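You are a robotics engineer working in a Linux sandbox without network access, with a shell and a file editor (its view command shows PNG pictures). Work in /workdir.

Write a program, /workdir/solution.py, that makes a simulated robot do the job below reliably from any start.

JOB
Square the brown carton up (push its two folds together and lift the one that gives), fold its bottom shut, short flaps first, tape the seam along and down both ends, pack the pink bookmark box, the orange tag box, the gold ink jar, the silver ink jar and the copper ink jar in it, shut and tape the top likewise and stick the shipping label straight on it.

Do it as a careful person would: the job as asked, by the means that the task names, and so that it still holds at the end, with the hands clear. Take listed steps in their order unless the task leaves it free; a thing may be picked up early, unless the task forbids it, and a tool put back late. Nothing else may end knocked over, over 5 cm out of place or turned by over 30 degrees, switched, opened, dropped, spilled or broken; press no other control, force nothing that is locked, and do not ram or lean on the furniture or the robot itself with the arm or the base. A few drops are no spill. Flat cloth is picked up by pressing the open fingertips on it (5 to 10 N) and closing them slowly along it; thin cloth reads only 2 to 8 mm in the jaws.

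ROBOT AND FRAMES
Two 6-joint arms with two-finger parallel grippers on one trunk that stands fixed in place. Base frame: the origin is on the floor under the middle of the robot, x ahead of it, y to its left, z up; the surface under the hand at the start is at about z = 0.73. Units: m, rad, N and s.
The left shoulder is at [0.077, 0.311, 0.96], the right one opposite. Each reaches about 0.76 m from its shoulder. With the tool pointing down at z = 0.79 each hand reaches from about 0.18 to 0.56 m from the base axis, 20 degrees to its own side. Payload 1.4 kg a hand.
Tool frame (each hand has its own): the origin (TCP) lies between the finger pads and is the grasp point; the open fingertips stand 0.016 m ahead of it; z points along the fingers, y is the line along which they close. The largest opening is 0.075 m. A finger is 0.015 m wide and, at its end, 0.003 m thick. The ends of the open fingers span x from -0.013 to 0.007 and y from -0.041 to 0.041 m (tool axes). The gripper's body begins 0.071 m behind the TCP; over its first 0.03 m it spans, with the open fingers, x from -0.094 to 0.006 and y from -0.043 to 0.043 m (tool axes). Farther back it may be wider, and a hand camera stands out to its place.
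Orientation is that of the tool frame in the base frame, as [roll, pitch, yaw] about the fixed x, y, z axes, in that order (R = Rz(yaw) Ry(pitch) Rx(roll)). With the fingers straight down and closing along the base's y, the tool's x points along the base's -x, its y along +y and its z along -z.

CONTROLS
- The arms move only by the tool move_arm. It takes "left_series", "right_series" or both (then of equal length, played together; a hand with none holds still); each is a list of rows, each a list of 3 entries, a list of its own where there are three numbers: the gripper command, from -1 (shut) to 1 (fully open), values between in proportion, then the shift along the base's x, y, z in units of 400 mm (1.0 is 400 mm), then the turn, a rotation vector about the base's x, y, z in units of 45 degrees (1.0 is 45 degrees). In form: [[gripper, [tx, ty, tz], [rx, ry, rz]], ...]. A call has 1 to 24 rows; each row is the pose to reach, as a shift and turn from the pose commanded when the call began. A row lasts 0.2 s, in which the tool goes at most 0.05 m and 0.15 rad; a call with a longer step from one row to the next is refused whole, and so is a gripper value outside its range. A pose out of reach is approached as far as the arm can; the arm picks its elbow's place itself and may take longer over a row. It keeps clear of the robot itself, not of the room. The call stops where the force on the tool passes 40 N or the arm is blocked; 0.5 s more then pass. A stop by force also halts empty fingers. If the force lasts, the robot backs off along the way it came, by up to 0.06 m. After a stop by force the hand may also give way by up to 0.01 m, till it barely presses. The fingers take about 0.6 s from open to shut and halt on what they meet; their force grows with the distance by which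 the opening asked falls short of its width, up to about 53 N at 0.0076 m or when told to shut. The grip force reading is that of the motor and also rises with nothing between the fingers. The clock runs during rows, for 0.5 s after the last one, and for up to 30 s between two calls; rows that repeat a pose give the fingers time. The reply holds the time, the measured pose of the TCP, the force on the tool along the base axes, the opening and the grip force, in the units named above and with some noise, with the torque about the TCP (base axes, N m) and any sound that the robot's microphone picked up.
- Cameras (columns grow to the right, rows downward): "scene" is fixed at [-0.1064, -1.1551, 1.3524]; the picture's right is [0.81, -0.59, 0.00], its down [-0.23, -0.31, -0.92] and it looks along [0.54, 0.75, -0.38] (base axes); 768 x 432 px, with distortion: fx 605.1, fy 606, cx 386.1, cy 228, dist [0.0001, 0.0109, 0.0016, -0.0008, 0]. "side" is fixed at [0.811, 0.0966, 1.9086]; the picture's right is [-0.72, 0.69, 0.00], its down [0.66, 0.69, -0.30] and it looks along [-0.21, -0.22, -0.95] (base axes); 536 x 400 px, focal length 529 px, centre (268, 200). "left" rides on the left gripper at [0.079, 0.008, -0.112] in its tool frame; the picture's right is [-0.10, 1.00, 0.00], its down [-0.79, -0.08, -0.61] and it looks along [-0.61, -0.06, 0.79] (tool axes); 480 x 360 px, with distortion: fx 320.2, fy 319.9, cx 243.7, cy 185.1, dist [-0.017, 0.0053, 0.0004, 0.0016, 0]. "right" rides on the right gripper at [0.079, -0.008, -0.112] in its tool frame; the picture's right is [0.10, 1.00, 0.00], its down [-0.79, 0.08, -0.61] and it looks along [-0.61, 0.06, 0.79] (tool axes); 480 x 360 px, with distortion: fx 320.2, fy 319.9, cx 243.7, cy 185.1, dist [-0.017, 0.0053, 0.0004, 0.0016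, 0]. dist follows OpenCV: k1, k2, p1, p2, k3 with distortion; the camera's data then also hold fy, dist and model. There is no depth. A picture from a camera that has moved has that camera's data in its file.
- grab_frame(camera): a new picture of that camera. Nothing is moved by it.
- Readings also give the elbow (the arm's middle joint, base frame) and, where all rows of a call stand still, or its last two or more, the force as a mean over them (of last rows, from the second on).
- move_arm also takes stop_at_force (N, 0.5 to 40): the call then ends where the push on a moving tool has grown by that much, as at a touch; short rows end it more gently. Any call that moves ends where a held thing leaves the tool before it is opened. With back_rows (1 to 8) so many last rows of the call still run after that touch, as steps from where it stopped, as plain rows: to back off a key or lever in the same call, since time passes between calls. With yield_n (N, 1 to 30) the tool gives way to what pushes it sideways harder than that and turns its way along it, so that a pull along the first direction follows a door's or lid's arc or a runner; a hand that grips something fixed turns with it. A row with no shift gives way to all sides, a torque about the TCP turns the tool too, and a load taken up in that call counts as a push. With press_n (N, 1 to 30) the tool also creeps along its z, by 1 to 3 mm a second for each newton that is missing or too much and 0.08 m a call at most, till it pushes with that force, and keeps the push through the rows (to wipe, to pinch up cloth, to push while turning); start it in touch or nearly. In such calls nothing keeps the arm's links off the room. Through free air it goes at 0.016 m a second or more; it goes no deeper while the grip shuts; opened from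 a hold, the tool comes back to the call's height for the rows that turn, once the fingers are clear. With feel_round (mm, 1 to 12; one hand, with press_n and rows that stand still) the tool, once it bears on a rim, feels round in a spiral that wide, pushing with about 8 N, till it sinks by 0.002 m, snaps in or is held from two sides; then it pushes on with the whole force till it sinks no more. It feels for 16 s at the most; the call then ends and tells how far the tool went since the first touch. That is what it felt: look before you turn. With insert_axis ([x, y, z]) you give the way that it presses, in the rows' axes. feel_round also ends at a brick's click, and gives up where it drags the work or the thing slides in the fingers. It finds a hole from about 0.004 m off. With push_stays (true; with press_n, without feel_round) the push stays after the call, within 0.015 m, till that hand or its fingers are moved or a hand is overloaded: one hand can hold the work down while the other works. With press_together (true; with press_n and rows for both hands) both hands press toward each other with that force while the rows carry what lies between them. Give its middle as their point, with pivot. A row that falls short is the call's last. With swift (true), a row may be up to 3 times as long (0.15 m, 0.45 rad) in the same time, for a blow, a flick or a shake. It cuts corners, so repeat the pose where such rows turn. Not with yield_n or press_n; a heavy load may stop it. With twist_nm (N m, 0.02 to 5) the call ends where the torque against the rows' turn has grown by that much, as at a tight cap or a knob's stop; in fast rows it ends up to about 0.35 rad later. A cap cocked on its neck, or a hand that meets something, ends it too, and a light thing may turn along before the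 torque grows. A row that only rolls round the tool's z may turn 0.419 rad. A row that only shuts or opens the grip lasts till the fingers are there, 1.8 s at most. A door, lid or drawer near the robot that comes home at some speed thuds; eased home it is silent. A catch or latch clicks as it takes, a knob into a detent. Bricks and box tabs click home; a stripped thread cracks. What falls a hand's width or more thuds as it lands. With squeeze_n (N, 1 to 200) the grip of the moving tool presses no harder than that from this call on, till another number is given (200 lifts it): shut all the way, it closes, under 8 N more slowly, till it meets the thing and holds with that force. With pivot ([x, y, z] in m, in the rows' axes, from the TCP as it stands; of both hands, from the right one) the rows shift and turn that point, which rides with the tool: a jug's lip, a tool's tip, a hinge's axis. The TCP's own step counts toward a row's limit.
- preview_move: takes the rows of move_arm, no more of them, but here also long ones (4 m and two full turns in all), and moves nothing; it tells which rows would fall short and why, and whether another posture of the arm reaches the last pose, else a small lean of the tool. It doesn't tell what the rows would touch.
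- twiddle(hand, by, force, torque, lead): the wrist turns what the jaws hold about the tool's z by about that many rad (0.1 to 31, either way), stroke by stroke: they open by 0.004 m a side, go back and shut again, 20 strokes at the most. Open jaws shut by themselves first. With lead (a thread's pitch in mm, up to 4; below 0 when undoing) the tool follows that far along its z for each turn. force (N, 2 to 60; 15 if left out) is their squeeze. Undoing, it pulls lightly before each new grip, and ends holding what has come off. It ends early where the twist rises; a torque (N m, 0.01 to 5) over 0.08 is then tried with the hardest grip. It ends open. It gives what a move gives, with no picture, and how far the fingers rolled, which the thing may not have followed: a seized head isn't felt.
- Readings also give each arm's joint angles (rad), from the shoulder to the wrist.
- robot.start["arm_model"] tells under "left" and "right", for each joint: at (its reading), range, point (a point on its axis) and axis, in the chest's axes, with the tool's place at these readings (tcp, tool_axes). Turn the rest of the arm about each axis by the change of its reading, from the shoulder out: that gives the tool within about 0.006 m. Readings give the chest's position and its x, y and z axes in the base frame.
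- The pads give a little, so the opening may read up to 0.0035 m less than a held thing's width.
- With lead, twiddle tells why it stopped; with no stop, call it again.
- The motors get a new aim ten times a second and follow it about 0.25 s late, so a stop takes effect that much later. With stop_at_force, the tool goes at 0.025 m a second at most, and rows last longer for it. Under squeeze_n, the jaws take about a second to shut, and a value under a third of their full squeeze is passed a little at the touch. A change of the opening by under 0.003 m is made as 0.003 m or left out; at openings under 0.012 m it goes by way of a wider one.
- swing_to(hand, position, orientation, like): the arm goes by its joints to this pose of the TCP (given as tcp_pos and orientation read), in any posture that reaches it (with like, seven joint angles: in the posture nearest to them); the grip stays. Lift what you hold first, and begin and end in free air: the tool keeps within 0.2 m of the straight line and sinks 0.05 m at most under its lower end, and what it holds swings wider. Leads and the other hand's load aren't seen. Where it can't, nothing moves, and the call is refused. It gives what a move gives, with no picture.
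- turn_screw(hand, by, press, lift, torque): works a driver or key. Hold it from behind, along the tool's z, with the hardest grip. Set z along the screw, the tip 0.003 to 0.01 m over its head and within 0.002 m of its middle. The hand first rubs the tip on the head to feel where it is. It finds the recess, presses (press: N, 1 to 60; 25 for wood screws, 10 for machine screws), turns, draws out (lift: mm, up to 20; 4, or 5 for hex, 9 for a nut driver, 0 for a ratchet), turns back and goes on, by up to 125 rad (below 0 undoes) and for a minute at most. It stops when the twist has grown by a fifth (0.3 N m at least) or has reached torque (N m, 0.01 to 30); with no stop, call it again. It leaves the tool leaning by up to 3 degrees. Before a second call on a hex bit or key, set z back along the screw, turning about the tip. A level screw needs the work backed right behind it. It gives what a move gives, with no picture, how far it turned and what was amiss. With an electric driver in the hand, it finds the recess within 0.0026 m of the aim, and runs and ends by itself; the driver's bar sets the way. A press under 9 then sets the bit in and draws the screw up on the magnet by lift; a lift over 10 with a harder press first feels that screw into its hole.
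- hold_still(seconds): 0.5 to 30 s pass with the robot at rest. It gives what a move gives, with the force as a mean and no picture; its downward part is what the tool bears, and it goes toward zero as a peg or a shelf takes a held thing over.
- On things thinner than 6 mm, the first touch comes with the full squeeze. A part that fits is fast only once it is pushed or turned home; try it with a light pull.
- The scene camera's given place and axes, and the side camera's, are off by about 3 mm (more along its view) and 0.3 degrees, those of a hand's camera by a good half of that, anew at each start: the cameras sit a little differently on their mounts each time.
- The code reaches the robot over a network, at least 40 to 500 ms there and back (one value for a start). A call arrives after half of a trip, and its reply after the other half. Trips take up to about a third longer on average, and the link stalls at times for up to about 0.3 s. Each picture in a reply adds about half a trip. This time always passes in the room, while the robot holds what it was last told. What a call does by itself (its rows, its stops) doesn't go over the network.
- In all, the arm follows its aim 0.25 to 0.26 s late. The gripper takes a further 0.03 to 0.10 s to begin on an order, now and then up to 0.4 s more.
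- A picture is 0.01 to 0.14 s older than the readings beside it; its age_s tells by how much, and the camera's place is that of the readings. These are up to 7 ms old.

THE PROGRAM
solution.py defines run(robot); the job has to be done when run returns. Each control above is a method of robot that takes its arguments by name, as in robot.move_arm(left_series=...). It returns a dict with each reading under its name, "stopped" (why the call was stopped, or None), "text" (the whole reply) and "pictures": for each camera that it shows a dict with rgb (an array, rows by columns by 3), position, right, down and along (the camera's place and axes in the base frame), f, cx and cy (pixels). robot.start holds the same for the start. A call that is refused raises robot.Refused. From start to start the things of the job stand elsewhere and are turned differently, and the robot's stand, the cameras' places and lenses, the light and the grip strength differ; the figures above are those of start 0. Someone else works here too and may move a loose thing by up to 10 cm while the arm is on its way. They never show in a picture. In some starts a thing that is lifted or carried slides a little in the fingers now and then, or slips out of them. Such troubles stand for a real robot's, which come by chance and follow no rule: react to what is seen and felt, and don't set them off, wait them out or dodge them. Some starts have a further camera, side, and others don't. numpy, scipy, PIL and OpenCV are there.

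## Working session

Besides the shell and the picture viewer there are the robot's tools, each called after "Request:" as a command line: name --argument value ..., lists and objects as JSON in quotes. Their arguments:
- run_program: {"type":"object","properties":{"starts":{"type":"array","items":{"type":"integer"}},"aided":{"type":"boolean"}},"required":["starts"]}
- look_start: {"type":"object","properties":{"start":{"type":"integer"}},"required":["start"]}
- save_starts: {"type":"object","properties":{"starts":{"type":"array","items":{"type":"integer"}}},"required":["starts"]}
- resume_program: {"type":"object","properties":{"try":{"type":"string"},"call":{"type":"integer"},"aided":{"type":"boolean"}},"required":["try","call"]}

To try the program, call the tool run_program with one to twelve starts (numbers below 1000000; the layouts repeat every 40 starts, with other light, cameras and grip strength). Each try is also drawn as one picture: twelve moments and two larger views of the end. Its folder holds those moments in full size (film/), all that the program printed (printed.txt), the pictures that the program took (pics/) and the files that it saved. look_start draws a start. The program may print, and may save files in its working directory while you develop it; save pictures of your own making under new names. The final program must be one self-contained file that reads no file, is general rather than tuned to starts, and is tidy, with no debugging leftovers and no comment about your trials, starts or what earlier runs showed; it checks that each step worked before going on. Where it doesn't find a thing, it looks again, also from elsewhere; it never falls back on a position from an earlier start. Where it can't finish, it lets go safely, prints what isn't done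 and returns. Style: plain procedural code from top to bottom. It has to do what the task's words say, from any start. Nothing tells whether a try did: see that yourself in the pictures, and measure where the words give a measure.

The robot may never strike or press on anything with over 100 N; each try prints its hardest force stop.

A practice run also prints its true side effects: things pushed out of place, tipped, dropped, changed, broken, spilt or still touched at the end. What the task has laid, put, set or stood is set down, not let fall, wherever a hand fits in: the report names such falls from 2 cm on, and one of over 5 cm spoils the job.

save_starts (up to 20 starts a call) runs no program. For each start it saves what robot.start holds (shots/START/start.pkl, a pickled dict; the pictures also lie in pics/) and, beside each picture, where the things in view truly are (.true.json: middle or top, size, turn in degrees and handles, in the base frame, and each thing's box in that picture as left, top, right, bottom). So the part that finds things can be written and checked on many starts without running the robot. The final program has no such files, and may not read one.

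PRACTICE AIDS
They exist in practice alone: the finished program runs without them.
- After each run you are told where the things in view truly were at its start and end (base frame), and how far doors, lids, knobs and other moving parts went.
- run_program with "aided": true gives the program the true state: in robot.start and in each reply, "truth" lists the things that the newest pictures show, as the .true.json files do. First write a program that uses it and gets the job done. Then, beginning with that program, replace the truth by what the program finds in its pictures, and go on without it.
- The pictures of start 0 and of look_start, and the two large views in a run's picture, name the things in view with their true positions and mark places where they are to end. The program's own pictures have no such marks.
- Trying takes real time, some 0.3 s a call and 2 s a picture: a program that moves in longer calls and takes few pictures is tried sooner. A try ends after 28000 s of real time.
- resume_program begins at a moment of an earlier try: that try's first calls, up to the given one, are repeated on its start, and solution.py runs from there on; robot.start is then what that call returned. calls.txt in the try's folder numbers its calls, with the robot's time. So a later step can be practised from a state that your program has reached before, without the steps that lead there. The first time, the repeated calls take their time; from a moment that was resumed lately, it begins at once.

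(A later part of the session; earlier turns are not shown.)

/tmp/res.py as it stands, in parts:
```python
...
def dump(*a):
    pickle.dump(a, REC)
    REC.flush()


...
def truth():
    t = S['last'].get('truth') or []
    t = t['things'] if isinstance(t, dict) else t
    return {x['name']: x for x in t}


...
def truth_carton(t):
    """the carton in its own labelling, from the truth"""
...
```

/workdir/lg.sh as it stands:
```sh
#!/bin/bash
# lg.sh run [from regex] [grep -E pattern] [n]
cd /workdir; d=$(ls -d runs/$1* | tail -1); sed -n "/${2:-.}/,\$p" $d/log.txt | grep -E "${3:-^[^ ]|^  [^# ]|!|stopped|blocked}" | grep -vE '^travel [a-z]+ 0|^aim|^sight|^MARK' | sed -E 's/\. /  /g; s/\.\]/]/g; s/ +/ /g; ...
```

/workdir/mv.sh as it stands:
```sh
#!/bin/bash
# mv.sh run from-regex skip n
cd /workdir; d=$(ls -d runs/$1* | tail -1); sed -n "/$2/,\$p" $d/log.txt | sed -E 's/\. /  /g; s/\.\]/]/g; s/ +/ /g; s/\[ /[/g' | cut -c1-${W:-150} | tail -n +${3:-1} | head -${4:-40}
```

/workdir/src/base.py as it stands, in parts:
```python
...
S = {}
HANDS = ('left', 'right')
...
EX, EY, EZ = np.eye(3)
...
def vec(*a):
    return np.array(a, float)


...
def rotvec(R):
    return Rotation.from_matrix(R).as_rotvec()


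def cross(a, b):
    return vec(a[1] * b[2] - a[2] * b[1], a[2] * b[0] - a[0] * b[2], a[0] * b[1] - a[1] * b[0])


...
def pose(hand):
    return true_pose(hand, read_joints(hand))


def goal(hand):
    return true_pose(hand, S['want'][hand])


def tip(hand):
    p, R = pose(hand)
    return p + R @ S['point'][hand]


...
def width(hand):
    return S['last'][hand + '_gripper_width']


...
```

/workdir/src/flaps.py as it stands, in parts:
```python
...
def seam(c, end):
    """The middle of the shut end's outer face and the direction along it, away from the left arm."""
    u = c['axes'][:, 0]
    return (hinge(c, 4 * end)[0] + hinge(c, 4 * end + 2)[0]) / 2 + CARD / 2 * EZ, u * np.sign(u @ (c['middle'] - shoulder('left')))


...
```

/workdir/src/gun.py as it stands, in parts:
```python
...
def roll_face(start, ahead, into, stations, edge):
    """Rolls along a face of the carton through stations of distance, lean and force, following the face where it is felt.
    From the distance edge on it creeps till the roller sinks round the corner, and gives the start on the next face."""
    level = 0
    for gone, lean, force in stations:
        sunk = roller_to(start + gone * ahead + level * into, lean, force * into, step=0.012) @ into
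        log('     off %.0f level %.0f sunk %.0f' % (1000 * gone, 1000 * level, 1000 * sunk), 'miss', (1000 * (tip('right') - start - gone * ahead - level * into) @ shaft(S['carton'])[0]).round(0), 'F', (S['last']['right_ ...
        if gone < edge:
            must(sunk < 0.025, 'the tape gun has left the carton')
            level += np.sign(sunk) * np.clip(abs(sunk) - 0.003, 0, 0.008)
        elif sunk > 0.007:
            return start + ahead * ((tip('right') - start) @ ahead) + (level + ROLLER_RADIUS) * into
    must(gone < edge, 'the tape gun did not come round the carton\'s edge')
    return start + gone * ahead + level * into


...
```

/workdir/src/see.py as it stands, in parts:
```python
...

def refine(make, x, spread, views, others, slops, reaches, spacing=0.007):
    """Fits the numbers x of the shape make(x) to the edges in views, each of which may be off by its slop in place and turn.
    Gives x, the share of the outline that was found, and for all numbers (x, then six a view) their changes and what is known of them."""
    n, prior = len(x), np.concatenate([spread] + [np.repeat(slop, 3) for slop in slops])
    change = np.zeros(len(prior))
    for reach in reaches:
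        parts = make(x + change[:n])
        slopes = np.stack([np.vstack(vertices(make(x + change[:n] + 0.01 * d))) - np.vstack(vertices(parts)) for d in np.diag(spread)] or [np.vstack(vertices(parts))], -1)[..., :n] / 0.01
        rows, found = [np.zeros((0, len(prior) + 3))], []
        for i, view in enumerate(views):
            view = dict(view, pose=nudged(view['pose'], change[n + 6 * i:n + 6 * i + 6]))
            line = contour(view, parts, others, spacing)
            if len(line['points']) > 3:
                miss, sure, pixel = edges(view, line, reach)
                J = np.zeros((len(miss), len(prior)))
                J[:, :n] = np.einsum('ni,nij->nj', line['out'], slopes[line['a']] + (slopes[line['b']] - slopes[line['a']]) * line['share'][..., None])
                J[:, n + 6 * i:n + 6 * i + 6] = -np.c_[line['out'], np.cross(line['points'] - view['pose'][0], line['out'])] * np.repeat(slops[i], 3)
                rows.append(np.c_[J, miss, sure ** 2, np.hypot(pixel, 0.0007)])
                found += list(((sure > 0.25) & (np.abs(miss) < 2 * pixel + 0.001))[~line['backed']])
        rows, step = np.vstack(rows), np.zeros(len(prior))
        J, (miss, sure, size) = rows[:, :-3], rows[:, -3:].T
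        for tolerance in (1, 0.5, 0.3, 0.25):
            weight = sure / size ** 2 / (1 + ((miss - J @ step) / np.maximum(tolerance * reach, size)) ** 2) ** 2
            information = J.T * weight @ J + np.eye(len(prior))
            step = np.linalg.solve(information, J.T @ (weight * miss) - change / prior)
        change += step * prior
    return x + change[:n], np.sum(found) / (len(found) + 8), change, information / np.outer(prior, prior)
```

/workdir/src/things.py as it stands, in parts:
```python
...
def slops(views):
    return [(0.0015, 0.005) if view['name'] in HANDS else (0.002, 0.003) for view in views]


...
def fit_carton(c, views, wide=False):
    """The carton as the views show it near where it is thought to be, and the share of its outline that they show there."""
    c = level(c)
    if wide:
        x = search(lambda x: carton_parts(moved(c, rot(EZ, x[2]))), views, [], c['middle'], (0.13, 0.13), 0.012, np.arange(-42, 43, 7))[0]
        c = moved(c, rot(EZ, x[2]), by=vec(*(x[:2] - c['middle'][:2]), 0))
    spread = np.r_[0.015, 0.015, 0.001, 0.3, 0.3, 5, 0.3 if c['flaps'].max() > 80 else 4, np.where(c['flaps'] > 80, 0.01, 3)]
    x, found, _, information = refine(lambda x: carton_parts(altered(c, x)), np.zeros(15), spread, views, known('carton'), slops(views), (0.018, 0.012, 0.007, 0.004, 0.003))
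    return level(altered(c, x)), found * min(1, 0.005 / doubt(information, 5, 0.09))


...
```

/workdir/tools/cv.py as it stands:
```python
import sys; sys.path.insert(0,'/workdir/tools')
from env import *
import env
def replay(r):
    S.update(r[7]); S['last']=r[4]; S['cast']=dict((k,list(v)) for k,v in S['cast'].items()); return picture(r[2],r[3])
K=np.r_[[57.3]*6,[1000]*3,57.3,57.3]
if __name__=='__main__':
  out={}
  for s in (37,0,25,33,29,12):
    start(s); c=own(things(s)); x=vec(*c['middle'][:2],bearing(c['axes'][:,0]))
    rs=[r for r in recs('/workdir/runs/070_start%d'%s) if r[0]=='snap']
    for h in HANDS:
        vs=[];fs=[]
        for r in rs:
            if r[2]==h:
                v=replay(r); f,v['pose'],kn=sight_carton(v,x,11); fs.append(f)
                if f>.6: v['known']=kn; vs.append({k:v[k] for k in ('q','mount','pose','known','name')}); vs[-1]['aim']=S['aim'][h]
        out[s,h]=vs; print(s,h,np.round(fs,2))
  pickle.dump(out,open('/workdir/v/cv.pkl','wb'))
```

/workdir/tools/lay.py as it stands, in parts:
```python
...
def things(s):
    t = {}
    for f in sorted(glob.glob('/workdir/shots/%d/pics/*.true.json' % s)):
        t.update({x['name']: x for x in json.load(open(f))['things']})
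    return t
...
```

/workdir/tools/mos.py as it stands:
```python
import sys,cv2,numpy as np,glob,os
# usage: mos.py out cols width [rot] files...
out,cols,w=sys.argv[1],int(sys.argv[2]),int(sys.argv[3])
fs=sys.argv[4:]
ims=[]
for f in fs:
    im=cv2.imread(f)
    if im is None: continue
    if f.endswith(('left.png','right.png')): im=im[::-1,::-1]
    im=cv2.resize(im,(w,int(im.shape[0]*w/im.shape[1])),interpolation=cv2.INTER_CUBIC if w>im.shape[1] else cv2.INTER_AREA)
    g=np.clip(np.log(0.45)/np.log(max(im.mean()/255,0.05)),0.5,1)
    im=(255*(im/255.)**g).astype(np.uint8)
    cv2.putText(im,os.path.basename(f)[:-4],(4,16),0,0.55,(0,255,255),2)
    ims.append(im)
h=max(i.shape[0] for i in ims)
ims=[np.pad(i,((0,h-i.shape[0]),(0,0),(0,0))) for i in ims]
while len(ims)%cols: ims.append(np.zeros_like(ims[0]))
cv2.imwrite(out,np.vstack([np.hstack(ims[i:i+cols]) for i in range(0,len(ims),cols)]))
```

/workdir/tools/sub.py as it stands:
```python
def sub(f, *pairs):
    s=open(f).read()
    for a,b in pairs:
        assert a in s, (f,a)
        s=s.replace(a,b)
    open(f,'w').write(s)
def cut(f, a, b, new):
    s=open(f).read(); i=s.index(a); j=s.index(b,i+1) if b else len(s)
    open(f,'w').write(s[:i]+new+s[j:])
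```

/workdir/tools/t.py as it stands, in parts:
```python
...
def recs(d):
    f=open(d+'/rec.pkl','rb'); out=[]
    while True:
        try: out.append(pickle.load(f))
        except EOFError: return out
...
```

View /workdir/v/a.png

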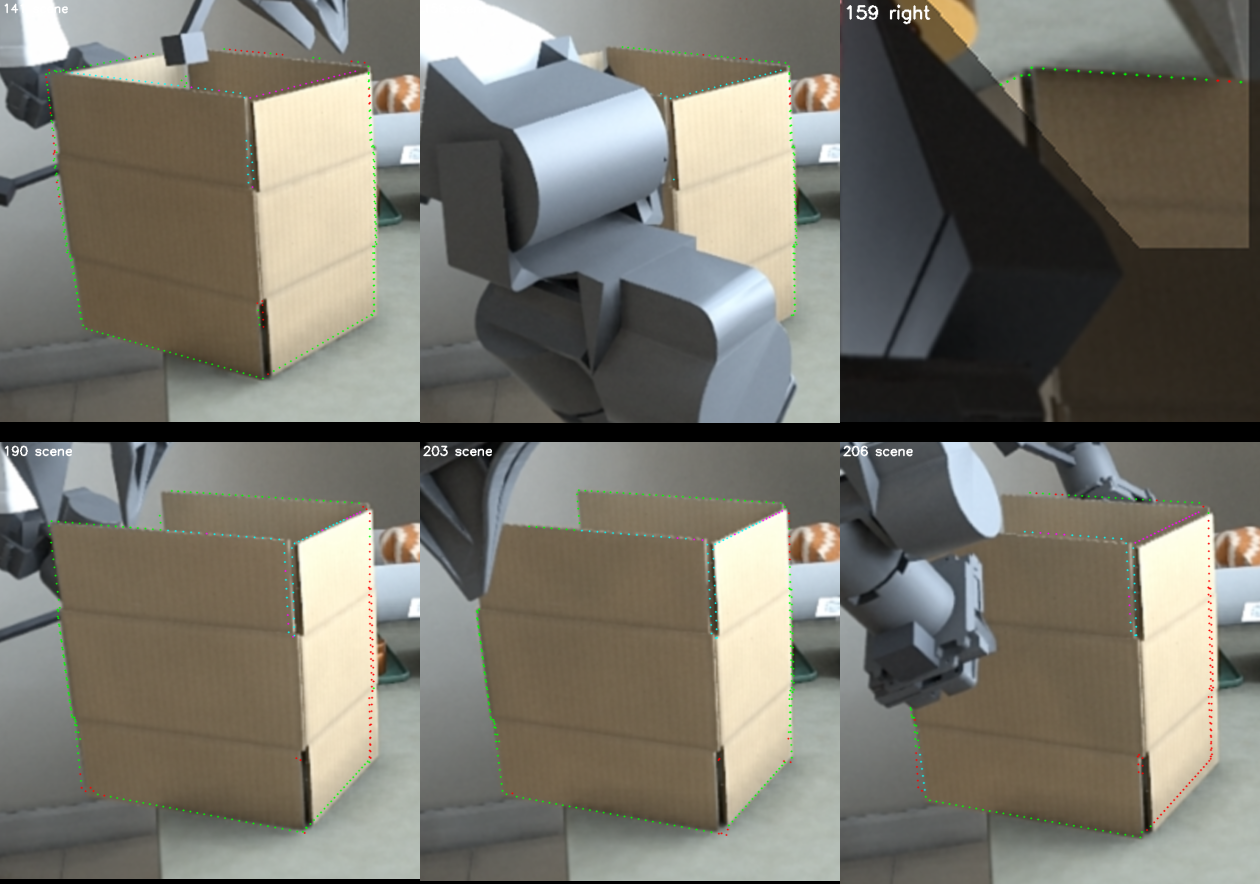

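```bash
cd /workdir && cat > sees.sh <<'E'
#!/bin/bash
# compact log: sees.sh RUN from n
W=400 ./lg.sh $1 "${2:-STEP squar}" "${4:-STEP|see |slide|TROUBLE|tuck|crease|round|long fl|tape |heard|!|relay|pack|label|bear}" ${3:-50} | sed -E "s/ \[[-0-9 ]*\] ERR/ ERR/; s/rot \[[-0-9]+ [-0-9]+ ([-0-9]+)\]/r\1/; s/(cost [0-9.]+) \[[0-9 ]*\]/\1/; s/'//g; s/found //; s/-0([] ])/0\1/g" | cut -c1-150
E
chmod +x sees.sh; ./sees.sh 081_start88 'STEP stand'; ./sees.sh 081_start66 'STEP stand'
```

```text
STEP standing it on its top 107 238.9
 see #109 0 [sc, le] 0.77 [441 -246 810] yaw 118 open 85 ERR [0 2 1] r0 open 0 flaps [0 0 0 0 0 0 0 0]
round cost 3.3
 see #120 0 [sc, le] 0.75 [442 -187 857] yaw 4 open 78 ERR [0 1 1] r0 open 1 flaps [1 0 0 1 0 0 0 0]
round cost 0.0
 see #131 0 [sc, le] 0.78 [437 -209 857] yaw -40 open 72 ERR [-3 -2 1] r0 open 0 flaps [1 0 0 1 1 0 1 0]
STEP shutting and taping the bottom 132 292.6
 see #148 0 [sc, le] 0.78 [436 -210 857] yaw -41 open 73 ERR [-4 -3 1] r-1 open 1 flaps [1 0 0 1 1 0 1 0]
tuck 3 cost 23.8
 see #165 0 [sc, le] 0.87 [448 -210 857] yaw -39 open 88 ERR [-4 -1 1] r0 open 1 flaps [1 0 1 61 1 0 1 0]
crease 3 cost 0.1
 see #178 0 [sc, ri] 0.83 [445 -207 857] yaw -41 open 88 ERR [-5 -3 1] r-1 open 1 flaps [1 0 1 122 1 0 1 0]
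tuck 1 cost 1.8
 see #196 0 [sc, le] 0.83 [441 -206 857] yaw -42 open 90 ERR [-4 -6 1] r-2 open 2 flaps [0 92 1 93 1 0 1 1]
tuck 0 cost 0.0
TROUBLE 202 the flap does not fold
STEP shutting and taping the bottom 208 434.5
 see #209 0 [sc] 0.76 [443 -195 857] yaw -34 open 90 ERR [-1 13 1] r2 open -2 flaps [30 80 1 93 1 0 1 1]
slide cost 9.4 [0.4427 -0.1948 0.8573] -34 -> [0.445 -0.2 0.8573] -44 [0.445 -0.2 -44.4397] [-1 0 0]
 see #214 0 [sc, le] 0.86 [442 -204 857] yaw -34 open 91 ERR [-2 4 1] r2 open -2 flaps [30 80 1 93 1 0 1 1]
TROUBLE 214 the carton was moved
STEP standing it on its top 123 269.2
 see #125 0 [sc, le] 0.86 [423 -243 808] yaw 119 open 84 ERR [1 -1 0] r0 open 0 flaps [0 0 -1 0 0 1 0 0]
round cost 2.9
 see #136 0 [sc, ri] 0.84 [444 -191 857] yaw 4 open 80 ERR [1 -3 1] r0 open 0 flaps [0 0 -1 0 1 1 0 0]
round cost 0.1
 see #146 0 [sc, le] 0.81 [427 -201 857] yaw -44 open 79 ERR [1 -2 1] r0 open -1 flaps [0 0 0 0 1 1 0 0]
STEP shutting and taping the bottom 147 321.1
 see #163 0 [sc, le] 0.79 [426 -203 857] yaw -44 open 80 ERR [0 -4 1] r-1 open 0 flaps [0 0 0 0 1 1 0 0]
tuck 3 cost 6.1
 see #179 0 [sc, le] 0.86 [438 -198 857] yaw -42 open 87 ERR [0 -3 1] r0 open 0 flaps [0 0 1 60 1 1 1 0]
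crease 3 cost 0.2
 see #191 0 [sc, le] 0.85 [437 -193 857] yaw -45 open 87 ERR [0 -3 1] r0 open 0 flaps [0 0 1 108 1 1 1 0]
tuck 1 cost 2.1
 see #206 0 [sc, le] 0.92 [427 -195 857] yaw -44 open 90 ERR [0 -8 1] r-1 open 1 flaps [0 97 1 94 1 1 1 2]
tuck 0 cost 0.3
 see #226 0 [sc] 0.89 [430 -202 857] yaw -41 open 90 ERR [0 -11 1] r-1 open 1 flaps [84 90 0 94 1 1 1 1]
bear right cost 0.3
 see #233 0 [sc] 0.90 [430 -201 857] yaw -41 open 90 ERR [0 -9 1] r-1 open 1 flaps [90 90 0 94 1 1 1 1]
tuck 2 cost 0.0
 see #255 0 [sc] 0.87 [432 -197 857] yaw -41 open 90 ERR [0 -6 1] r-1 open 1 flaps [90 90 60 94 1 1 1 1]
 see #267 0 [sc, ri] 0.87 [435 -197 857] yaw -41 open 90 ERR [2 -7 1] r0 open 1 flaps [90 90 89 93 1 1 1 1]
long flaps [88, 120]
 ! heard: rip
 ! heard: rip
 ! heard: rip
TROUBLE 293 the tape gun has left the carton
 ! heard: snap
STEP shutting and taping the bottom 303 613.2
 see #304 0 [sc] 0.91 [434 -177 857] yaw -42 open 90 ERR [1 -6 1] r0 open 1 flaps [90 90 90 93 1 1 -1 1]
slide cost 7.2 [0.4344 -0.1775 0.8573] -42 -> [0.43 -0.2 0.8573] -44 [0.43 -0.2 -43.876] [-1 0 0]
 see #309 0 [sc, le] 0.87 [438 -177 857] yaw -42 open 89 ERR [4 -6 1] r-1 open 0 flaps [90 90 90 93 1 1 -1 1]
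 see #321 0 [sc, le] 0.86 [431 -201 857] yaw -44 open 89 ERR [4 -5 1] r0 open 0 flaps [90 90 90 93 1 1 -1 1]
 see #334 0 [sc, ri] 0.84 [439 -206 857] yaw -44 open 89 ERR [2 -6 1] r0 open 0 flaps [90 90 90 93 1 1 -1 1]
long flaps [96, 120]
TROUBLE 340 the tape gun was moved
```

```bash
cd /workdir && ./mv.sh 081_start88 'tuck 0' 1 14; ./mv.sh 081_start66 'tuck 2' 18 66 | grep -v "^ #[0-9]* r .*w2[0-9]" ; ./mv.sh 081_start66 'STEP.* 303' 30 40 | grep -v "^ #"
```

```text
tuck 0 cost 0.0 [0 0 0 0 0 0 0 0 0 0 0 0 0]
travel left 0.001 [0.004 0.02 ]
 #197 l [402 -11 1032] e [-20 78 19] F [-3 2 -1] w40.0/0 
 #198 l [420 -86 1003] e [-2 4 -10] F [-2 3 -1] w40.0/0 
 #199 l [422 -90 1013] e [0 -1 -0] F [-2 2 -1] w40.0/0 
 #200 l [435 -99 967] e [1 -1 -1] F [0 -0 1] w40.0/0 
 #201 l [437 -96 968] e [4 2 -0] F [-2 2 3] w2.8/34 
 #202 l [400 -138 955] e [2 0 24] F [-4 9 12] w5.9/35 
TROUBLE 202 the flap does not fold
 #203 r [460 -247 896] e [-2 2 0] F [0 -1 3] w49.8/0 
 #204 r [463 -247 1012] e [1 2 -2] F [-2 -0 -1] w49.8/0 
 #205 l [398 -138 933] e [1 0 2] F [0 2 4] w18.2/1 
 #206 l [398 -134 1007] e [1 5 -5] F [0 -0 -2] w17.9/0 
travel left 0.007 [0.033 0.068]
 #250 l [352 -167 919] e [-2 0 -3] F [-1 -3 2] w36.3/1 
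 #251 l [350 -167 913] e [-4 -1 -1] F [-2 1 5] w35.9/1 
 #252 l [353 -166 913] e [-2 0 -1] F [-3 2 6] w36.3/1 
 #253 l [350 -169 944] e [-0 2 -8] F [-0 1 -2] w35.9/0 
 #254 l [357 -164 1013] e [0 2 -3] F [1 0 -2] w35.9/0 
 see #255 0 ['sc'] found 0.87 [432 -197 857] yaw -41 open 90 [90 90 54 90 -2 6 7 -2] ERR [0 -6 1] rot [0 0 -1] open 1 flaps [90 90 60 94 1 1 1 1]
travel left 0.002 [0.05 0.025]
 #256 l [379 -147 985] e [0 3 -5] F [-2 4 -3] w74.7/0 
 #257 l [377 -150 992] e [-1 1 2] F [-2 4 -2] w74.7/0 
 #258 l [379 -150 990] e [-0 1 1] F [-3 4 -2] w74.7/0 
 #259 l [377 -147 954] e [-1 -2 -1] F [0 -1 1] w74.7/0 
 press 0.045 [0 -2 -1]
 #260 l [374 -141 928] e [-5 3 -12] F [0 -0 1] w74.7/0 
 press 0.03 [-6 -0 -12]
 #261 l [375 -150 923] e [-6 -4 -5] F [-1 0 5] w67.7/0 
 press 0.018 [1 -6 -5]
 #262 l [375 -150 914] e [-8 -6 -4] F [-1 -1 6] w58.1/1 
 press 0.008 [1 -5 -4]
 #263 l [375 -147 903] e [-10 -6 -7] F [-3 -0 10] w51.1/0 
 press 0 [-1 -4 -7]
 #264 l [374 -146 900] e [-13 -6 -10] F [-3 -1 16] w51.1/0 
 press 0 [-3 -3 -10]
 #265 r [506 -235 940] e [-1 3 -2] F [0 0 -1] w0.0/0 
 see #267 0 ['sc', 'ri'] found 0.87 [435 -197 857] yaw -41 open 90 [90 90 90 90 -2 3 2 -2] ERR [2 -7 1] rot [-0 -0 -0] open 1 flaps [90 90 89 93 1 1 1
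long flaps [88, 120]
MARK shut 270
travel right 0.003 [0.011 0.016]
 #271 r [405 -638 801] e [-3 -1 3] F [-3 5 -0] w50.3/0 
 #272 r [413 -635 801] e [4 1 3] F [-3 6 1] w50.3/0 
 fit gun [0.4459 -0.5666 43.9371] found 0.85 doubt 1.7 [('right', 1164)] ERR -3 -7 -1
 #274 r [408 -640 761] e [3 0 3] F [1 1 2] w50.3/0 
 #275 r [407 -638 744] e [1 2 1] F [-0 1 1] w50.3/0 
 #276 r [406 -639 743] e [-0 1 0] F [-2 4 1] w50.3/0 
travel right 0.01 [0.013 0.043]
 off 4 level 0 sunk 3 miss [-3 1 -7] F [11 1 -3]
 ! heard: rip
 off 19 level 0 sunk 4 miss [-4 0 -11] F [4 -1 -7]
 ! heard: rip
 off 34 level 1 sunk 3 miss [-3 1 -7] F [2 -1 -7]
 off 41 level 2 sunk -1 miss [1 3 -4] F [8 1 -2]
 off 46 level 2 sunk -1 miss [1 2 -4] F [1 -2 -7]
 off 50 level 2 sunk -1 miss [1 2 -6] F [-0 -1 -7]
 off 54 level 2 sunk -0 miss [0 2 -4] F [-2 -1 -6]
 off 59 level 2 sunk 8 miss [-8 1 1] F [-3 -2 -6]
 ! heard: rip
 off 0 level 0 sunk 23 miss [15 -11 -23] F [3 1 -2]
 off 4 level 8 sunk 41 miss [20 -25 -41] F [8 1 -2]
TROUBLE 293 the tape gun has left the carton
 see #321 0 ['sc', 'le'] found 0.86 [431 -201 857] yaw -44 open 89 [88 92 120 80 2 3 2 -1] ERR [4 -5 1] rot [0 -0 -0] open 0 flaps [90 90 90 93 1 1 -1
travel left 0.003 [0.016 0.068]
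travel left 0.02 [0.068 0.05 ]
 press 0.045 [1 2 -2]
 press 0.03 [-6 3 -11]
 press 0.018 [-9 2 -22]
 press 0.008 [-3 -0 -14]
 press 0 [-1 0 -7]
 press 0 [-2 -0 -9]
 see #334 0 ['sc', 'ri'] found 0.84 [439 -206 857] yaw -44 open 89 [90 90 90 90 0 3 2 -1] ERR [2 -6 1] rot [0 0 -0] open 0 flaps [90 90 90 93 1 1 -1 1
long flaps [96, 120]
MARK shut 337
travel right 0.003 [0.004 0.016]
 fit gun [0.4529 -0.5788 40.6594] found 0.84 doubt 1.7 [('right', 1172)] ERR -2 -6 -0
TROUBLE 340 the tape gun was moved
travel left 0.004 [0.032 0.068]
travel right 0.009 [0.041 0.068]
```

```bash
cd /workdir && cat last.sh; ls runs/081_start88/pics | tail -12 | tr '\n' ' '; ls runs/081_start66/pics | tail -24 | tr '\n' ' '; ls runs/081_start66/film
```

```text
#!/bin/bash
# last.sh [cols] [width] [grep pattern]
cd /workdir; d=$(ls -d runs/* | tail -1); echo $d
python3 tools/mos.py v/a.png ${1:-4} ${2:-480} $(ls $d/pics/*png | grep -v /000_ | grep -E "${3:-.}")
206_right.json 206_right.png 224_scene.json 224_scene.png 225_left.json 225_left.png 239_scene.json 239_scene.png 243_scene.json 243_scene.png 244_left.json 244_left.png 301_right.json 301_right.png 305_right.json 305_right.png 338_scene.json 338_scene.png 342_scene.json 342_scene.png 343_left.json 343_left.png 354_scene.json 354_scene.png 355_left.json 355_left.png 367_scene.json 367_scene.png 368_right.json 368_right.png 369_scene.json 369_scene.png 370_right.json 370_right.png 374_right.json 374_right.png 00_0s.png
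01_37s.png
02_95s.png
03_150s.png
04_209s.png
05_267s.png
06_366s.png
07_447s.png
08_520s.png
09_567s.png
10_642s.png
11_695s.png
```

```bash
cd /workdir && for r in 080_start57 080_start43 079_start77 078_start77; do echo $r; grep -h " off " runs/$r/log.txt | sed -E 's/\. /  /g; s/\.\]/]/g; s/ +/ /g; s/\[ /[/g' | awk 'BEGIN{p=0} {a[NR]=$0} / off 0 /{if(!p){print a[NR-2]; print a[NR-1]; p=NR}} p&&NR<p+5{print}'; done; python3 tools/mos.py v/a.png 3 520 runs/081_start88/pics/{224_scene,225_left,239_scene}.png runs/081_start88/film/{08,09,10}*
```

```text
080_start57
 off 64 level 0 sunk 5 miss [-5 -1 -5] F [-1 -1 -5]
 off 68 level 0 sunk 35 miss [-35 -6 -2] F [-5 -1 -7]
 off 0 level 0 sunk 4 miss [-23 -2 -4] F [3 1 4]
 off 4 level 1 sunk 4 miss [-19 -3 -4] F [4 -1 7]
 off 30 level 2 sunk 2 miss [2 -2 -2] F [3 1 6]
 off 70 level 2 sunk 1 miss [4 -3 -1] F [4 0 5]
 off 113 level 2 sunk 2 miss [3 -3 -2] F [2 1 7]
080_start43
 off 59 level 0 sunk 4 miss [-4 0 -3] F [-1 -1 -5]
 off 64 level 0 sunk 8 miss [-8 0 -5] F [-3 -1 -10]
 off 0 level 0 sunk 15 miss [19 -8 -15] F [3 0 -2]
 off 4 level 8 sunk 41 miss [23 -25 -41] F [7 2 -2]
079_start77
 off 59 level -0 sunk 5 miss [-5 0 -1] F [1 -1 -4]
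 off 64 level -0 sunk 31 miss [-31 -5 -3] F [1 0 -6]
 off 0 level 0 sunk 3 miss [-22 -6 -3] F [4 1 2]
 off 4 level 0 sunk 3 miss [-18 -6 -3] F [4 1 5]
 off 30 level 0 sunk 2 miss [-3 -5 -2] F [3 1 6]
 off 70 level 0 sunk 2 miss [-3 -4 -2] F [3 1 4]
 off 113 level 0 sunk 2 miss [-3 -4 -2] F [3 2 4]
078_start77


 off 0 level 0 sunk -2 miss [2 3 -5] F [11 0 -4]
 off 18 level 0 sunk -0 miss [0 2 -4] F [6 0 -6]
 off 34 level 0 sunk -0 miss [0 2 -5] F [6 -0 -7]
 off 41 level 0 sunk -4 miss [4 3 -4] F [8 1 -4]
 off 46 level 0 sunk -4 miss [4 2 -7] F [3 -1 -6]
```

View /workdir/v/a.png

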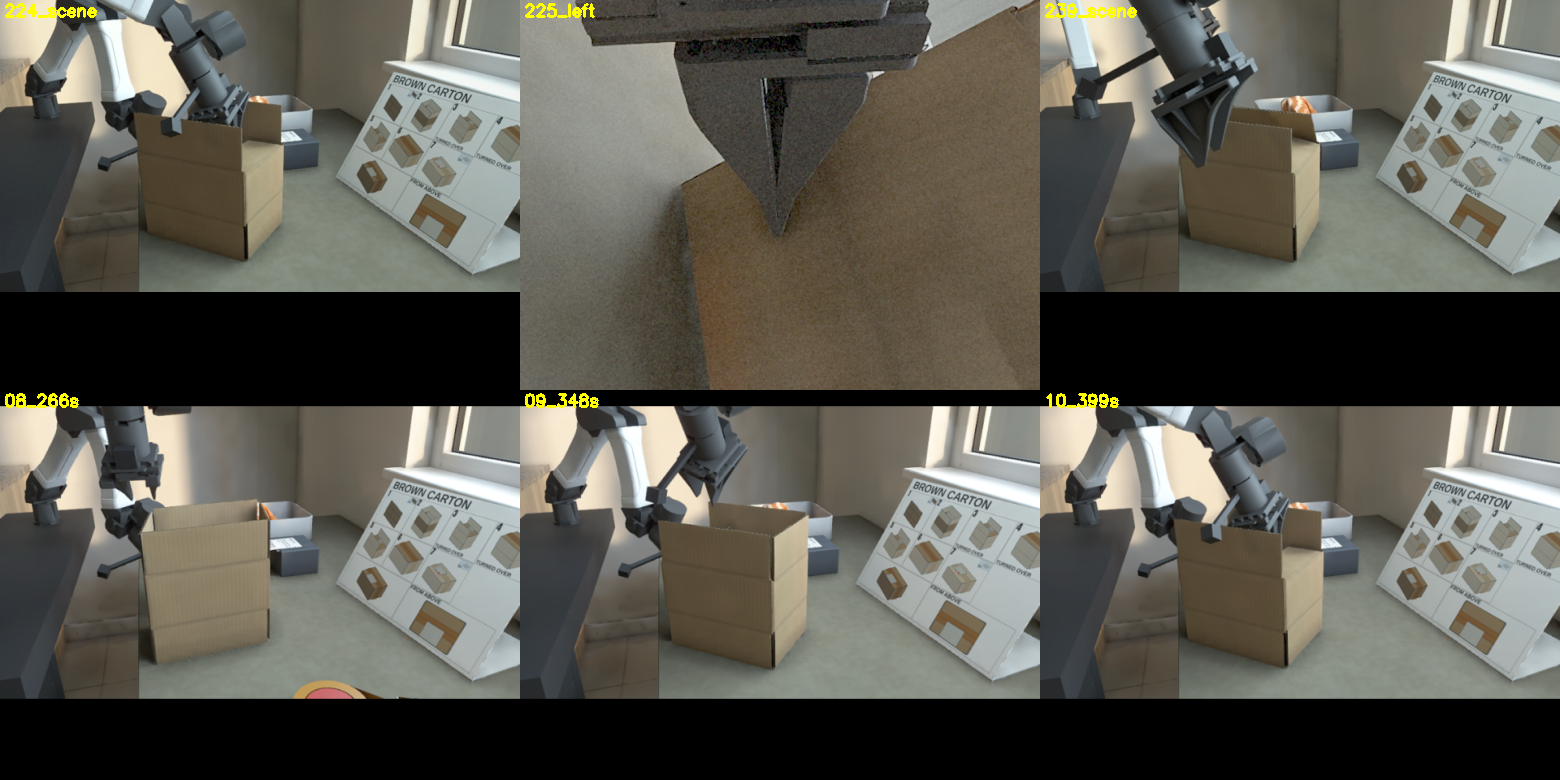

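```bash
cd /workdir && cat > tools/rd.py <<'E'
"""rd.py RUN first last: both hands' readings, in the carton's axes"""
from cv import *
run,a,b=sys.argv[1],int(sys.argv[2]),int(sys.argv[3])
np.set_printoptions(precision=2,suppress=True,linewidth=200,legacy='1.25')
for r in recs('/workdir/runs/'+run):
    if r[0]=='move' and a<=r[1]<=b:
        S.update(r[3]); S['last']=r[2]; c=S['carton']; al=seam(c,0)[1]; A=np.stack([al,cross(EZ,al),EZ],1); o=c['middle']*vec(1,1,0); t=''
        for h in HANDS:
            p,R=pose(h); g,G=goal(h)
            t+=' | %s%s %s e %s %2.0f° F %s w%.0f z %s'%(h[0],'*' if h in r[4] else ' ',(1000*(tip(h)-o)@A).round(0).astype(int),(1000*(tip(h)-g-G@S['point'][h])@A).round(0).astype(int),np.degrees(np.linalg.norm(rotvec(R@G.T))),(r[2][h+'_wrist_force']@A).round(0).astype(int),1000*width(h),(R[:,2]@A).round(1))
        print(r[1],' '.join(t.split()).replace('[ ','['))
E
cd tools; python3 rd.py 081_start88 193 203; grep -n "tuck 0" ../runs/081_start66/log.txt | head -1; python3 rd.py 081_start66 208 214
```

```text
193 | l [-124 26 782] e [-4 3 0] 1° F [0 0 0] w0 z [0.9 -0.2 -0.5] | r* [59 -26 905] e [1 0 0] 1° F [-1 -3 3] w35 z [0.3 0.4 -0.9]
194 | l [-124 26 782] e [-4 3 0] 1° F [0 0 0] w0 z [0.9 -0.2 -0.5] | r* [58 -26 900] e [0 0 1] 1° F [0 -3 3] w35 z [0.2 0.4 -0.9]
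197 | l* [-158 119 1032] e [-67 45 19] 5° F [-3 -1 -1] w40 z [0.9 0. -0.3] | r [63 -23 899] e [1 0 1] 0° F [-1 -2 4] w35 z [0.2 0.4 -0.9]
198 | l* [-95 76 1003] e [-4 1 -10] 1° F [-3 1 -1] w40 z [0.9 0. -0.3] | r [63 -23 899] e [1 0 1] 0° F [0 -2 2] w35 z [0.2 0.4 -0.9]
199 | l* [-91 74 1013] e [1 0 0] 0° F [-3 0 -1] w40 z [0.9 0. -0.3] | r [63 -23 899] e [1 0 1] 0° F [-1 -2 4] w35 z [0.2 0.4 -0.9]
200 | l* [-76 76 967] e [2 0 -1] 0° F [0 0 1] w40 z [0.9 0. -0.3] | r [63 -23 899] e [1 0 1] 0° F [-1 -1 3] w35 z [0.2 0.4 -0.9]
201 | l* [-76 79 968] e [2 4 0] 1° F [-3 1 3] w3 z [0.9 0. -0.3] | r [63 -24 899] e [0 -2 0] 0° F [-2 -3 3] w35 z [0.2 0.4 -0.9]
202 | l* [-76 23 955] e [2 2 24] 12° F [-9 4 12] w6 z [0.9 0.3 -0. ] | r [62 -25 900] e [0 -3 2] 1° F [0 -5 8] w35 z [0.2 0.4 -0.9]
203 | l [-77 22 933] e [1 0 2] 3° F [-2 0 3] w3 z [0.9 0.3 -0.1] | r* [42 -17 896] e [-3 0 0] 2° F [0 -1 3] w50 z [0.2 0.4 -0.9]
326:tuck 0 cost 0.3 [0. 0. 0. 0. 0. 0. 0. 0. 0. 0. 0. 0. 0.]
208 | l* [-94 73 1005] e [-4 1 -9] 1° F [-4 0 -1] w40 z [0.9 0. -0.4] | r [65 -20 897] e [1 -2 -1] 1° F [-1 -3 3] w35 z [0.2 0.3 -0.9]
209 | l* [-90 72 1015] e [1 -1 2] 1° F [-3 0 -1] w40 z [0.9 0. -0.4] | r [65 -20 897] e [1 -2 -1] 1° F [0 -3 2] w35 z [0.2 0.3 -0.9]
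210 | l* [-78 75 965] e [-1 1 -3] 0° F [0 -1 1] w40 z [0.9 0. -0.4] | r [65 -20 897] e [1 -2 -1] 1° F [0 -1 3] w35 z [0.2 0.3 -0.9]
211 | l* [-76 78 966] e [1 3 -1] 1° F [0 0 4] w3 z [0.9 0. -0.4] | r [64 -21 897] e [0 -3 -2] 1° F [-1 -1 2] w35 z [0.2 0.3 -0.9]
212 | l* [-77 28 950] e [0 6 20] 13° F [-7 5 11] w6 z [0.9 0.4 -0.1] | r [63 -20 903] e [-1 -2 4] 1° F [0 -6 10] w35 z [0.2 0.4 -0.9]
213 | l* [-78 23 927] e [1 -3 -2] 2° F [0 -1 6] w12 z [0.9 0.3 -0.2] | r [62 -21 898] e [-2 -2 -1] 2° F [1 0 3] w35 z [0.2 0.3 -0.9]
214 | l* [-78 23 923] e [1 -3 -4] 1° F [1 -1 4] w20 z [0.9 0.3 -0.2] | r [62 -21 898] e [-2 -2 -1] 2° F [0 -1 2] w35 z [0.2 0.3 -0.9]
```

```bash
cd /workdir && cat > tools/tr.py <<'E'
"""tr.py RUN first last: the true carton at each call, in the believed carton's axes"""
from cv import *
run,a,b=sys.argv[1],int(sys.argv[2]),int(sys.argv[3])
np.set_printoptions(precision=2,suppress=True,linewidth=200,legacy='1.25')
for r in recs('/workdir/runs/'+run):
    if r[0]=='move' and a<=r[1]<=b:
        S.update(r[3]); S['last']=r[2]; c=S['carton']; al=seam(c,0)[1]; A=np.stack([al,cross(EZ,al),EZ],1); t=truth_carton(truth())
        if t is None: print(r[1],None); continue
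        print(r[1],' '.join(('mid %s rot %s open %.0f flaps %s'%((1000*(t['middle']-c['middle'])@A).round(0).astype(int),(np.degrees(rotvec(t['axes']@c['axes'].T))@A).round(0).astype(int),t['opened'],t['flaps'].round(0).astype(int))).split()), ' rx',(pose('right')[1][:,0]@A).round(1),'lx',(pose('left')[1][:,0]@A).round(1))
E
cd tools; python3 tr.py 081_start88 200 204;  python3 tr.py 081_start66 210 218
```

```text
200 mid [ 4 10 -1] rot [ 0 0 -2] open 87 flaps [ 0 92 1 93 1 0 0 1]  rx [ 0.1 -0.9 -0.3] lx [-0.3  0.  -0.9]
201 mid [ 3 6 -1] rot [0 0 0] open 87 flaps [ 2 93 1 93 1 0 0 1]  rx [ 0.1 -0.9 -0.3] lx [-0.3  0.  -0.9]
202 mid [4 8 6] rot [5 0 1] open 87 flaps [51 95 1 93 1 0 -8 1]  rx [ 0.1 -0.9 -0.3] lx [-0.3  0.8 -0.5]
203 mid [ 6 9 -1] rot [0 0 3] open 89 flaps [66 92 1 93 1 0 4 1]  rx [ 0.1 -0.9 -0.4] lx [-0.3  0.9 -0.4]
204 mid [ 6 10 -1] rot [0 0 3] open 89 flaps [66 89 1 93 1 0 1 1]  rx [ 0.1 -0.9 -0.4] lx [-0.3  0.9 -0.4]
210 mid [ 0 6 -1] rot [ 0 0 -1] open 87 flaps [ 0 98 1 94 1 1 1 2]  rx [ 0.1 -0.9 -0.3] lx [-0.4  0.  -0.9]
211 mid [-1 4 -1] rot [0 0 0] open 87 flaps [ 3 98 1 94 1 1 1 2]  rx [ 0.1 -0.9 -0.3] lx [-0.4  0.  -0.9]
212 mid [ 1 11 4] rot [4 0 1] open 88 flaps [51 94 1 94 1 1 1 2]  rx [ 0.1 -0.9 -0.3] lx [-0.4  0.8 -0.5]
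213 mid [ 2 4 -1] rot [0 0 4] open 88 flaps [66 96 0 93 1 1 0 2]  rx [ 0.1 -0.9 -0.3] lx [-0.4  0.8 -0.4]
214 mid [ 2 4 -1] rot [0 0 4] open 88 flaps [71 96 0 93 1 1 1 1]  rx [ 0.1 -0.9 -0.3] lx [-0.4  0.7 -0.6]
215 mid [ 1 5 -1] rot [0 0 5] open 88 flaps [74 97 0 93 1 1 1 1]  rx [ 0.1 -0.9 -0.3] lx [-0.4  0.7 -0.6]
216 mid [ 1 5 -1] rot [0 0 5] open 88 flaps [74 97 0 93 1 1 1 1]  rx [ 0.1 -0.9 -0.3] lx [-0.4  0.7 -0.6]
217 mid [ 1 5 -1] rot [0 0 5] open 88 flaps [71 97 0 94 1 1 1 1]  rx [ 0.1 -0.9 -0.3] lx [-0.4  0.5 -0.7]
218 mid [ 1 5 -1] rot [0 0 4] open 88 flaps [74 97 0 94 1 1 1 1]  rx [ 0.1 -0.9 -0.3] lx [-0.4  0.3 -0.8]
```

```bash
cd /workdir && cat > tools/cf.py <<'E'
"""cf.py collect RUNS | eval: carton fits on recorded views"""
from cv import *
import os
F='/workdir/v/cf.pkl'
if sys.argv[1]=='collect':
    out=[]
    for run in sys.argv[2:]:
        g=[]
        for r in recs('/workdir/runs/'+run):
            if r[0]=='snap': g.append(r); continue
            if g and g[0][2]=='scene' and 'carton' in g[0][7] and g[0][7]['carton']['opened']>60:
                S.update(g[0][7]); t={}
                for s in g: S['last']=s[4]; t.update(truth())
                tc=truth_carton(t)
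                if tc is not None: out.append((run,g[:2],tc))
            g=[]
    pickle.dump(out,open(F,'wb')); print(len(out))
else:
    data=pickle.load(open(F,'rb')); V={}
    for run,g,tc in data:
        views=[replay(s) for s in g]; before=S['carton']
        for name,code in [a.split('=',1) for a in sys.argv[2:]]:
            exec(code)
            for n in (1,2):
                if n<=len(views):
                    c,f=fit_carton(before,views[:n])
                    if f>.6: V.setdefault((name,n),{}).setdefault(run,[]).append(np.r_[1000*(c['middle']-tc['middle'])[:2],np.degrees(rotvec(c['axes']@tc['axes'].T))[2]])
    for k,v in sorted(V.items()):
        print(k,' '.join('%s:%s±%s'%(r[-2:],np.mean(e,0)[:2].round(0).astype(int),np.std(e,0)[:2].round(0).astype(int)) for r,e in v.items()).replace('[ ','[').replace('  ',' '),'| n %d rms within %s'%(sum(map(len,v.values())),np.sqrt(np.mean(np.vstack([e-np.mean(e,0) for e in v.values()])**2,0)).round(1)),'total',np.sqrt(np.mean(np.vstack(list(v.values()))**2,0)).round(1))
E
python3 - <<'E'
exec(open('tools/sub.py').read())
sub('src/see.py',
('''    n, prior = len(x), np.concatenate([spread] + [np.repeat(slop, 3) for slop in slops])
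''','''    n, prior = len(x), np.concatenate([spread] + [np.repeat(slop, 3) for slop in slops] + [np.full(len(views), blur)])
'''),('''reaches, spacing=0.007):''','''reaches, spacing=0.007, blur=0.001):'''),
('''                rows.append(np.c_[J, miss''','''                J[:, i - len(views)], miss = blur * pixel, miss - change[i - len(views)] * pixel
                rows.append(np.c_[J, miss'''),
("""np.sum(found) / (len(found) + 8), change, information / np.outer(prior, prior)""","""np.sum(found) / (len(found) + 8), change, information / np.outer(prior, prior)"""))
sub('src/things.py',("(0.018, 0.012, 0.007, 0.004, 0.003))","(0.018, 0.012, 0.007, 0.004, 0.003), blur=BLUR)"),("else (0.002, 0.003) for","else SLOP for"))
E
cd tools; python3 cf.py collect 081_start66 081_start71 081_start88 080_start43 080_start57 077_start77 078_start77; time python3 cf.py eval 'old=BLUR=.001;SLOP=(.002,.003)' 'slop=BLUR=.001;SLOP=(.0005,.0005)' 'blur=BLUR=1;SLOP=(.002,.003)' 'both=BLUR=1;SLOP=(.0005,.0005)'
```

```text
94Traceback (most recent call last):
  File "/workdir/tools/cf.py", line 26, in <module>
    c,f=fit_carton(before,views[:n])
        ~~~~~~~~~~^^^^^^^^^^^^^^^^^^
  File "<string>", line 179, in fit_carton
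  File "<string>", line 60, in slops
NameError: name 'SLOP' is not defined

real	0m0.499s
user	0m0.634s
sys	0m0.072s
```

```bash
cd /workdir/tools; sed -i 's/            exec(code)/            exec(code, env.__dict__)/' cf.py; time python3 cf.py eval 'old=BLUR=.001;SLOP=(.002,.003)' 'slop=BLUR=.001;SLOP=(.0005,.0005)' 'blur=BLUR=1;SLOP=(.002,.003)' 'both=BLUR=1;SLOP=(.0005,.0005)'
```

```text
('blur', 1) 66:[0 -6]±[1 3] 71:[ 0 -10]±[2 7] 88:[-3 -1]±[1 6] 43:[-2 -3]±[3 5] 57:[-5 -4]±[2 3] 77:[-6 1]±[1 2] 77:[-6 2]±[1 1] | n 86 rms within [1.8 3.9 0.8] total [4.4 6.1 1. ]
('blur', 2) 66:[1 -5]±[2 2] 71:[-2 -7]±[2 3] 88:[-2 -1]±[2 2] 43:[-3 -2]±[2 2] 57:[-4 -2]±[2 2] 77:[-4 3]±[3 2] 77:[-5 3]±[1 2] | n 55 rms within [1.8 2.1 0.8] total [3.6 4.1 1. ]
('both', 1) 66:[0 -7]±[1 3] 71:[ 0 -12]±[2 7] 88:[-3 -3]±[1 6] 43:[-3 -4]±[2 3] 57:[-6 -6]±[3 3] 77:[-6 1]±[2 1] 77:[-7 1]±[1 1] | n 86 rms within [1.7 3.8 0.7] total [5.  6.9 0.9]
('both', 2) 66:[1 -5]±[0 2] 71:[0 -7]±[1 4] 88:[-3 -2]±[1 3] 43:[-2 -2]±[1 2] 57:[-4 -3]±[1 2] 77:[-5 2]±[2 2] 77:[-7 2]±[1 1] | n 55 rms within [1.3 2.3 0.8] total [3.8 4.5 1. ]
('old', 1) 66:[1 -3]±[1 5] 71:[1 -9]±[2 9] 88:[-2 3]±[2 6] 43:[-2 -3]±[4 8] 57:[-3 0]±[3 3] 77:[-5 2]±[1 3] 77:[-5 3]±[1 2] | n 89 rms within [2.3 5.4 0.8] total [4.  6.6 0.9]
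('old', 2) 66:[2 -4]±[2 2] 71:[-2 -6]±[2 4] 88:[-2 0]±[2 3] 43:[-2 -1]±[2 2] 57:[-3 -2]±[2 2] 77:[-4 3]±[3 2] 77:[-5 3]±[1 1] | n 55 rms within [1.9 2.5 0.8] total [3.3 4.1 0.9]
('slop', 1) 66:[1 -5]±[1 4] 71:[ 1 -11]±[2 8] 88:[-3 0]±[2 6] 43:[-2 -3]±[3 4] 57:[-5 -4]±[3 3] 77:[-6 2]±[1 2] 77:[-7 2]±[1 1] | n 89 rms within [1.9 4.3 0.7] total [4.5 6.3 0.9]
('slop', 2) 66:[1 -4]±[1 2] 71:[0 -7]±[1 4] 88:[-2 -1]±[2 3] 43:[-1 -1]±[2 2] 57:[-4 -3]±[2 2] 77:[-5 2]±[2 3] 77:[-6 3]±[0 0] | n 55 rms within [1.5 2.6 0.8] total [3.6 4.4 0.9]
real	1m1.665s
user	2m2.041s
sys	0m0.144s
```

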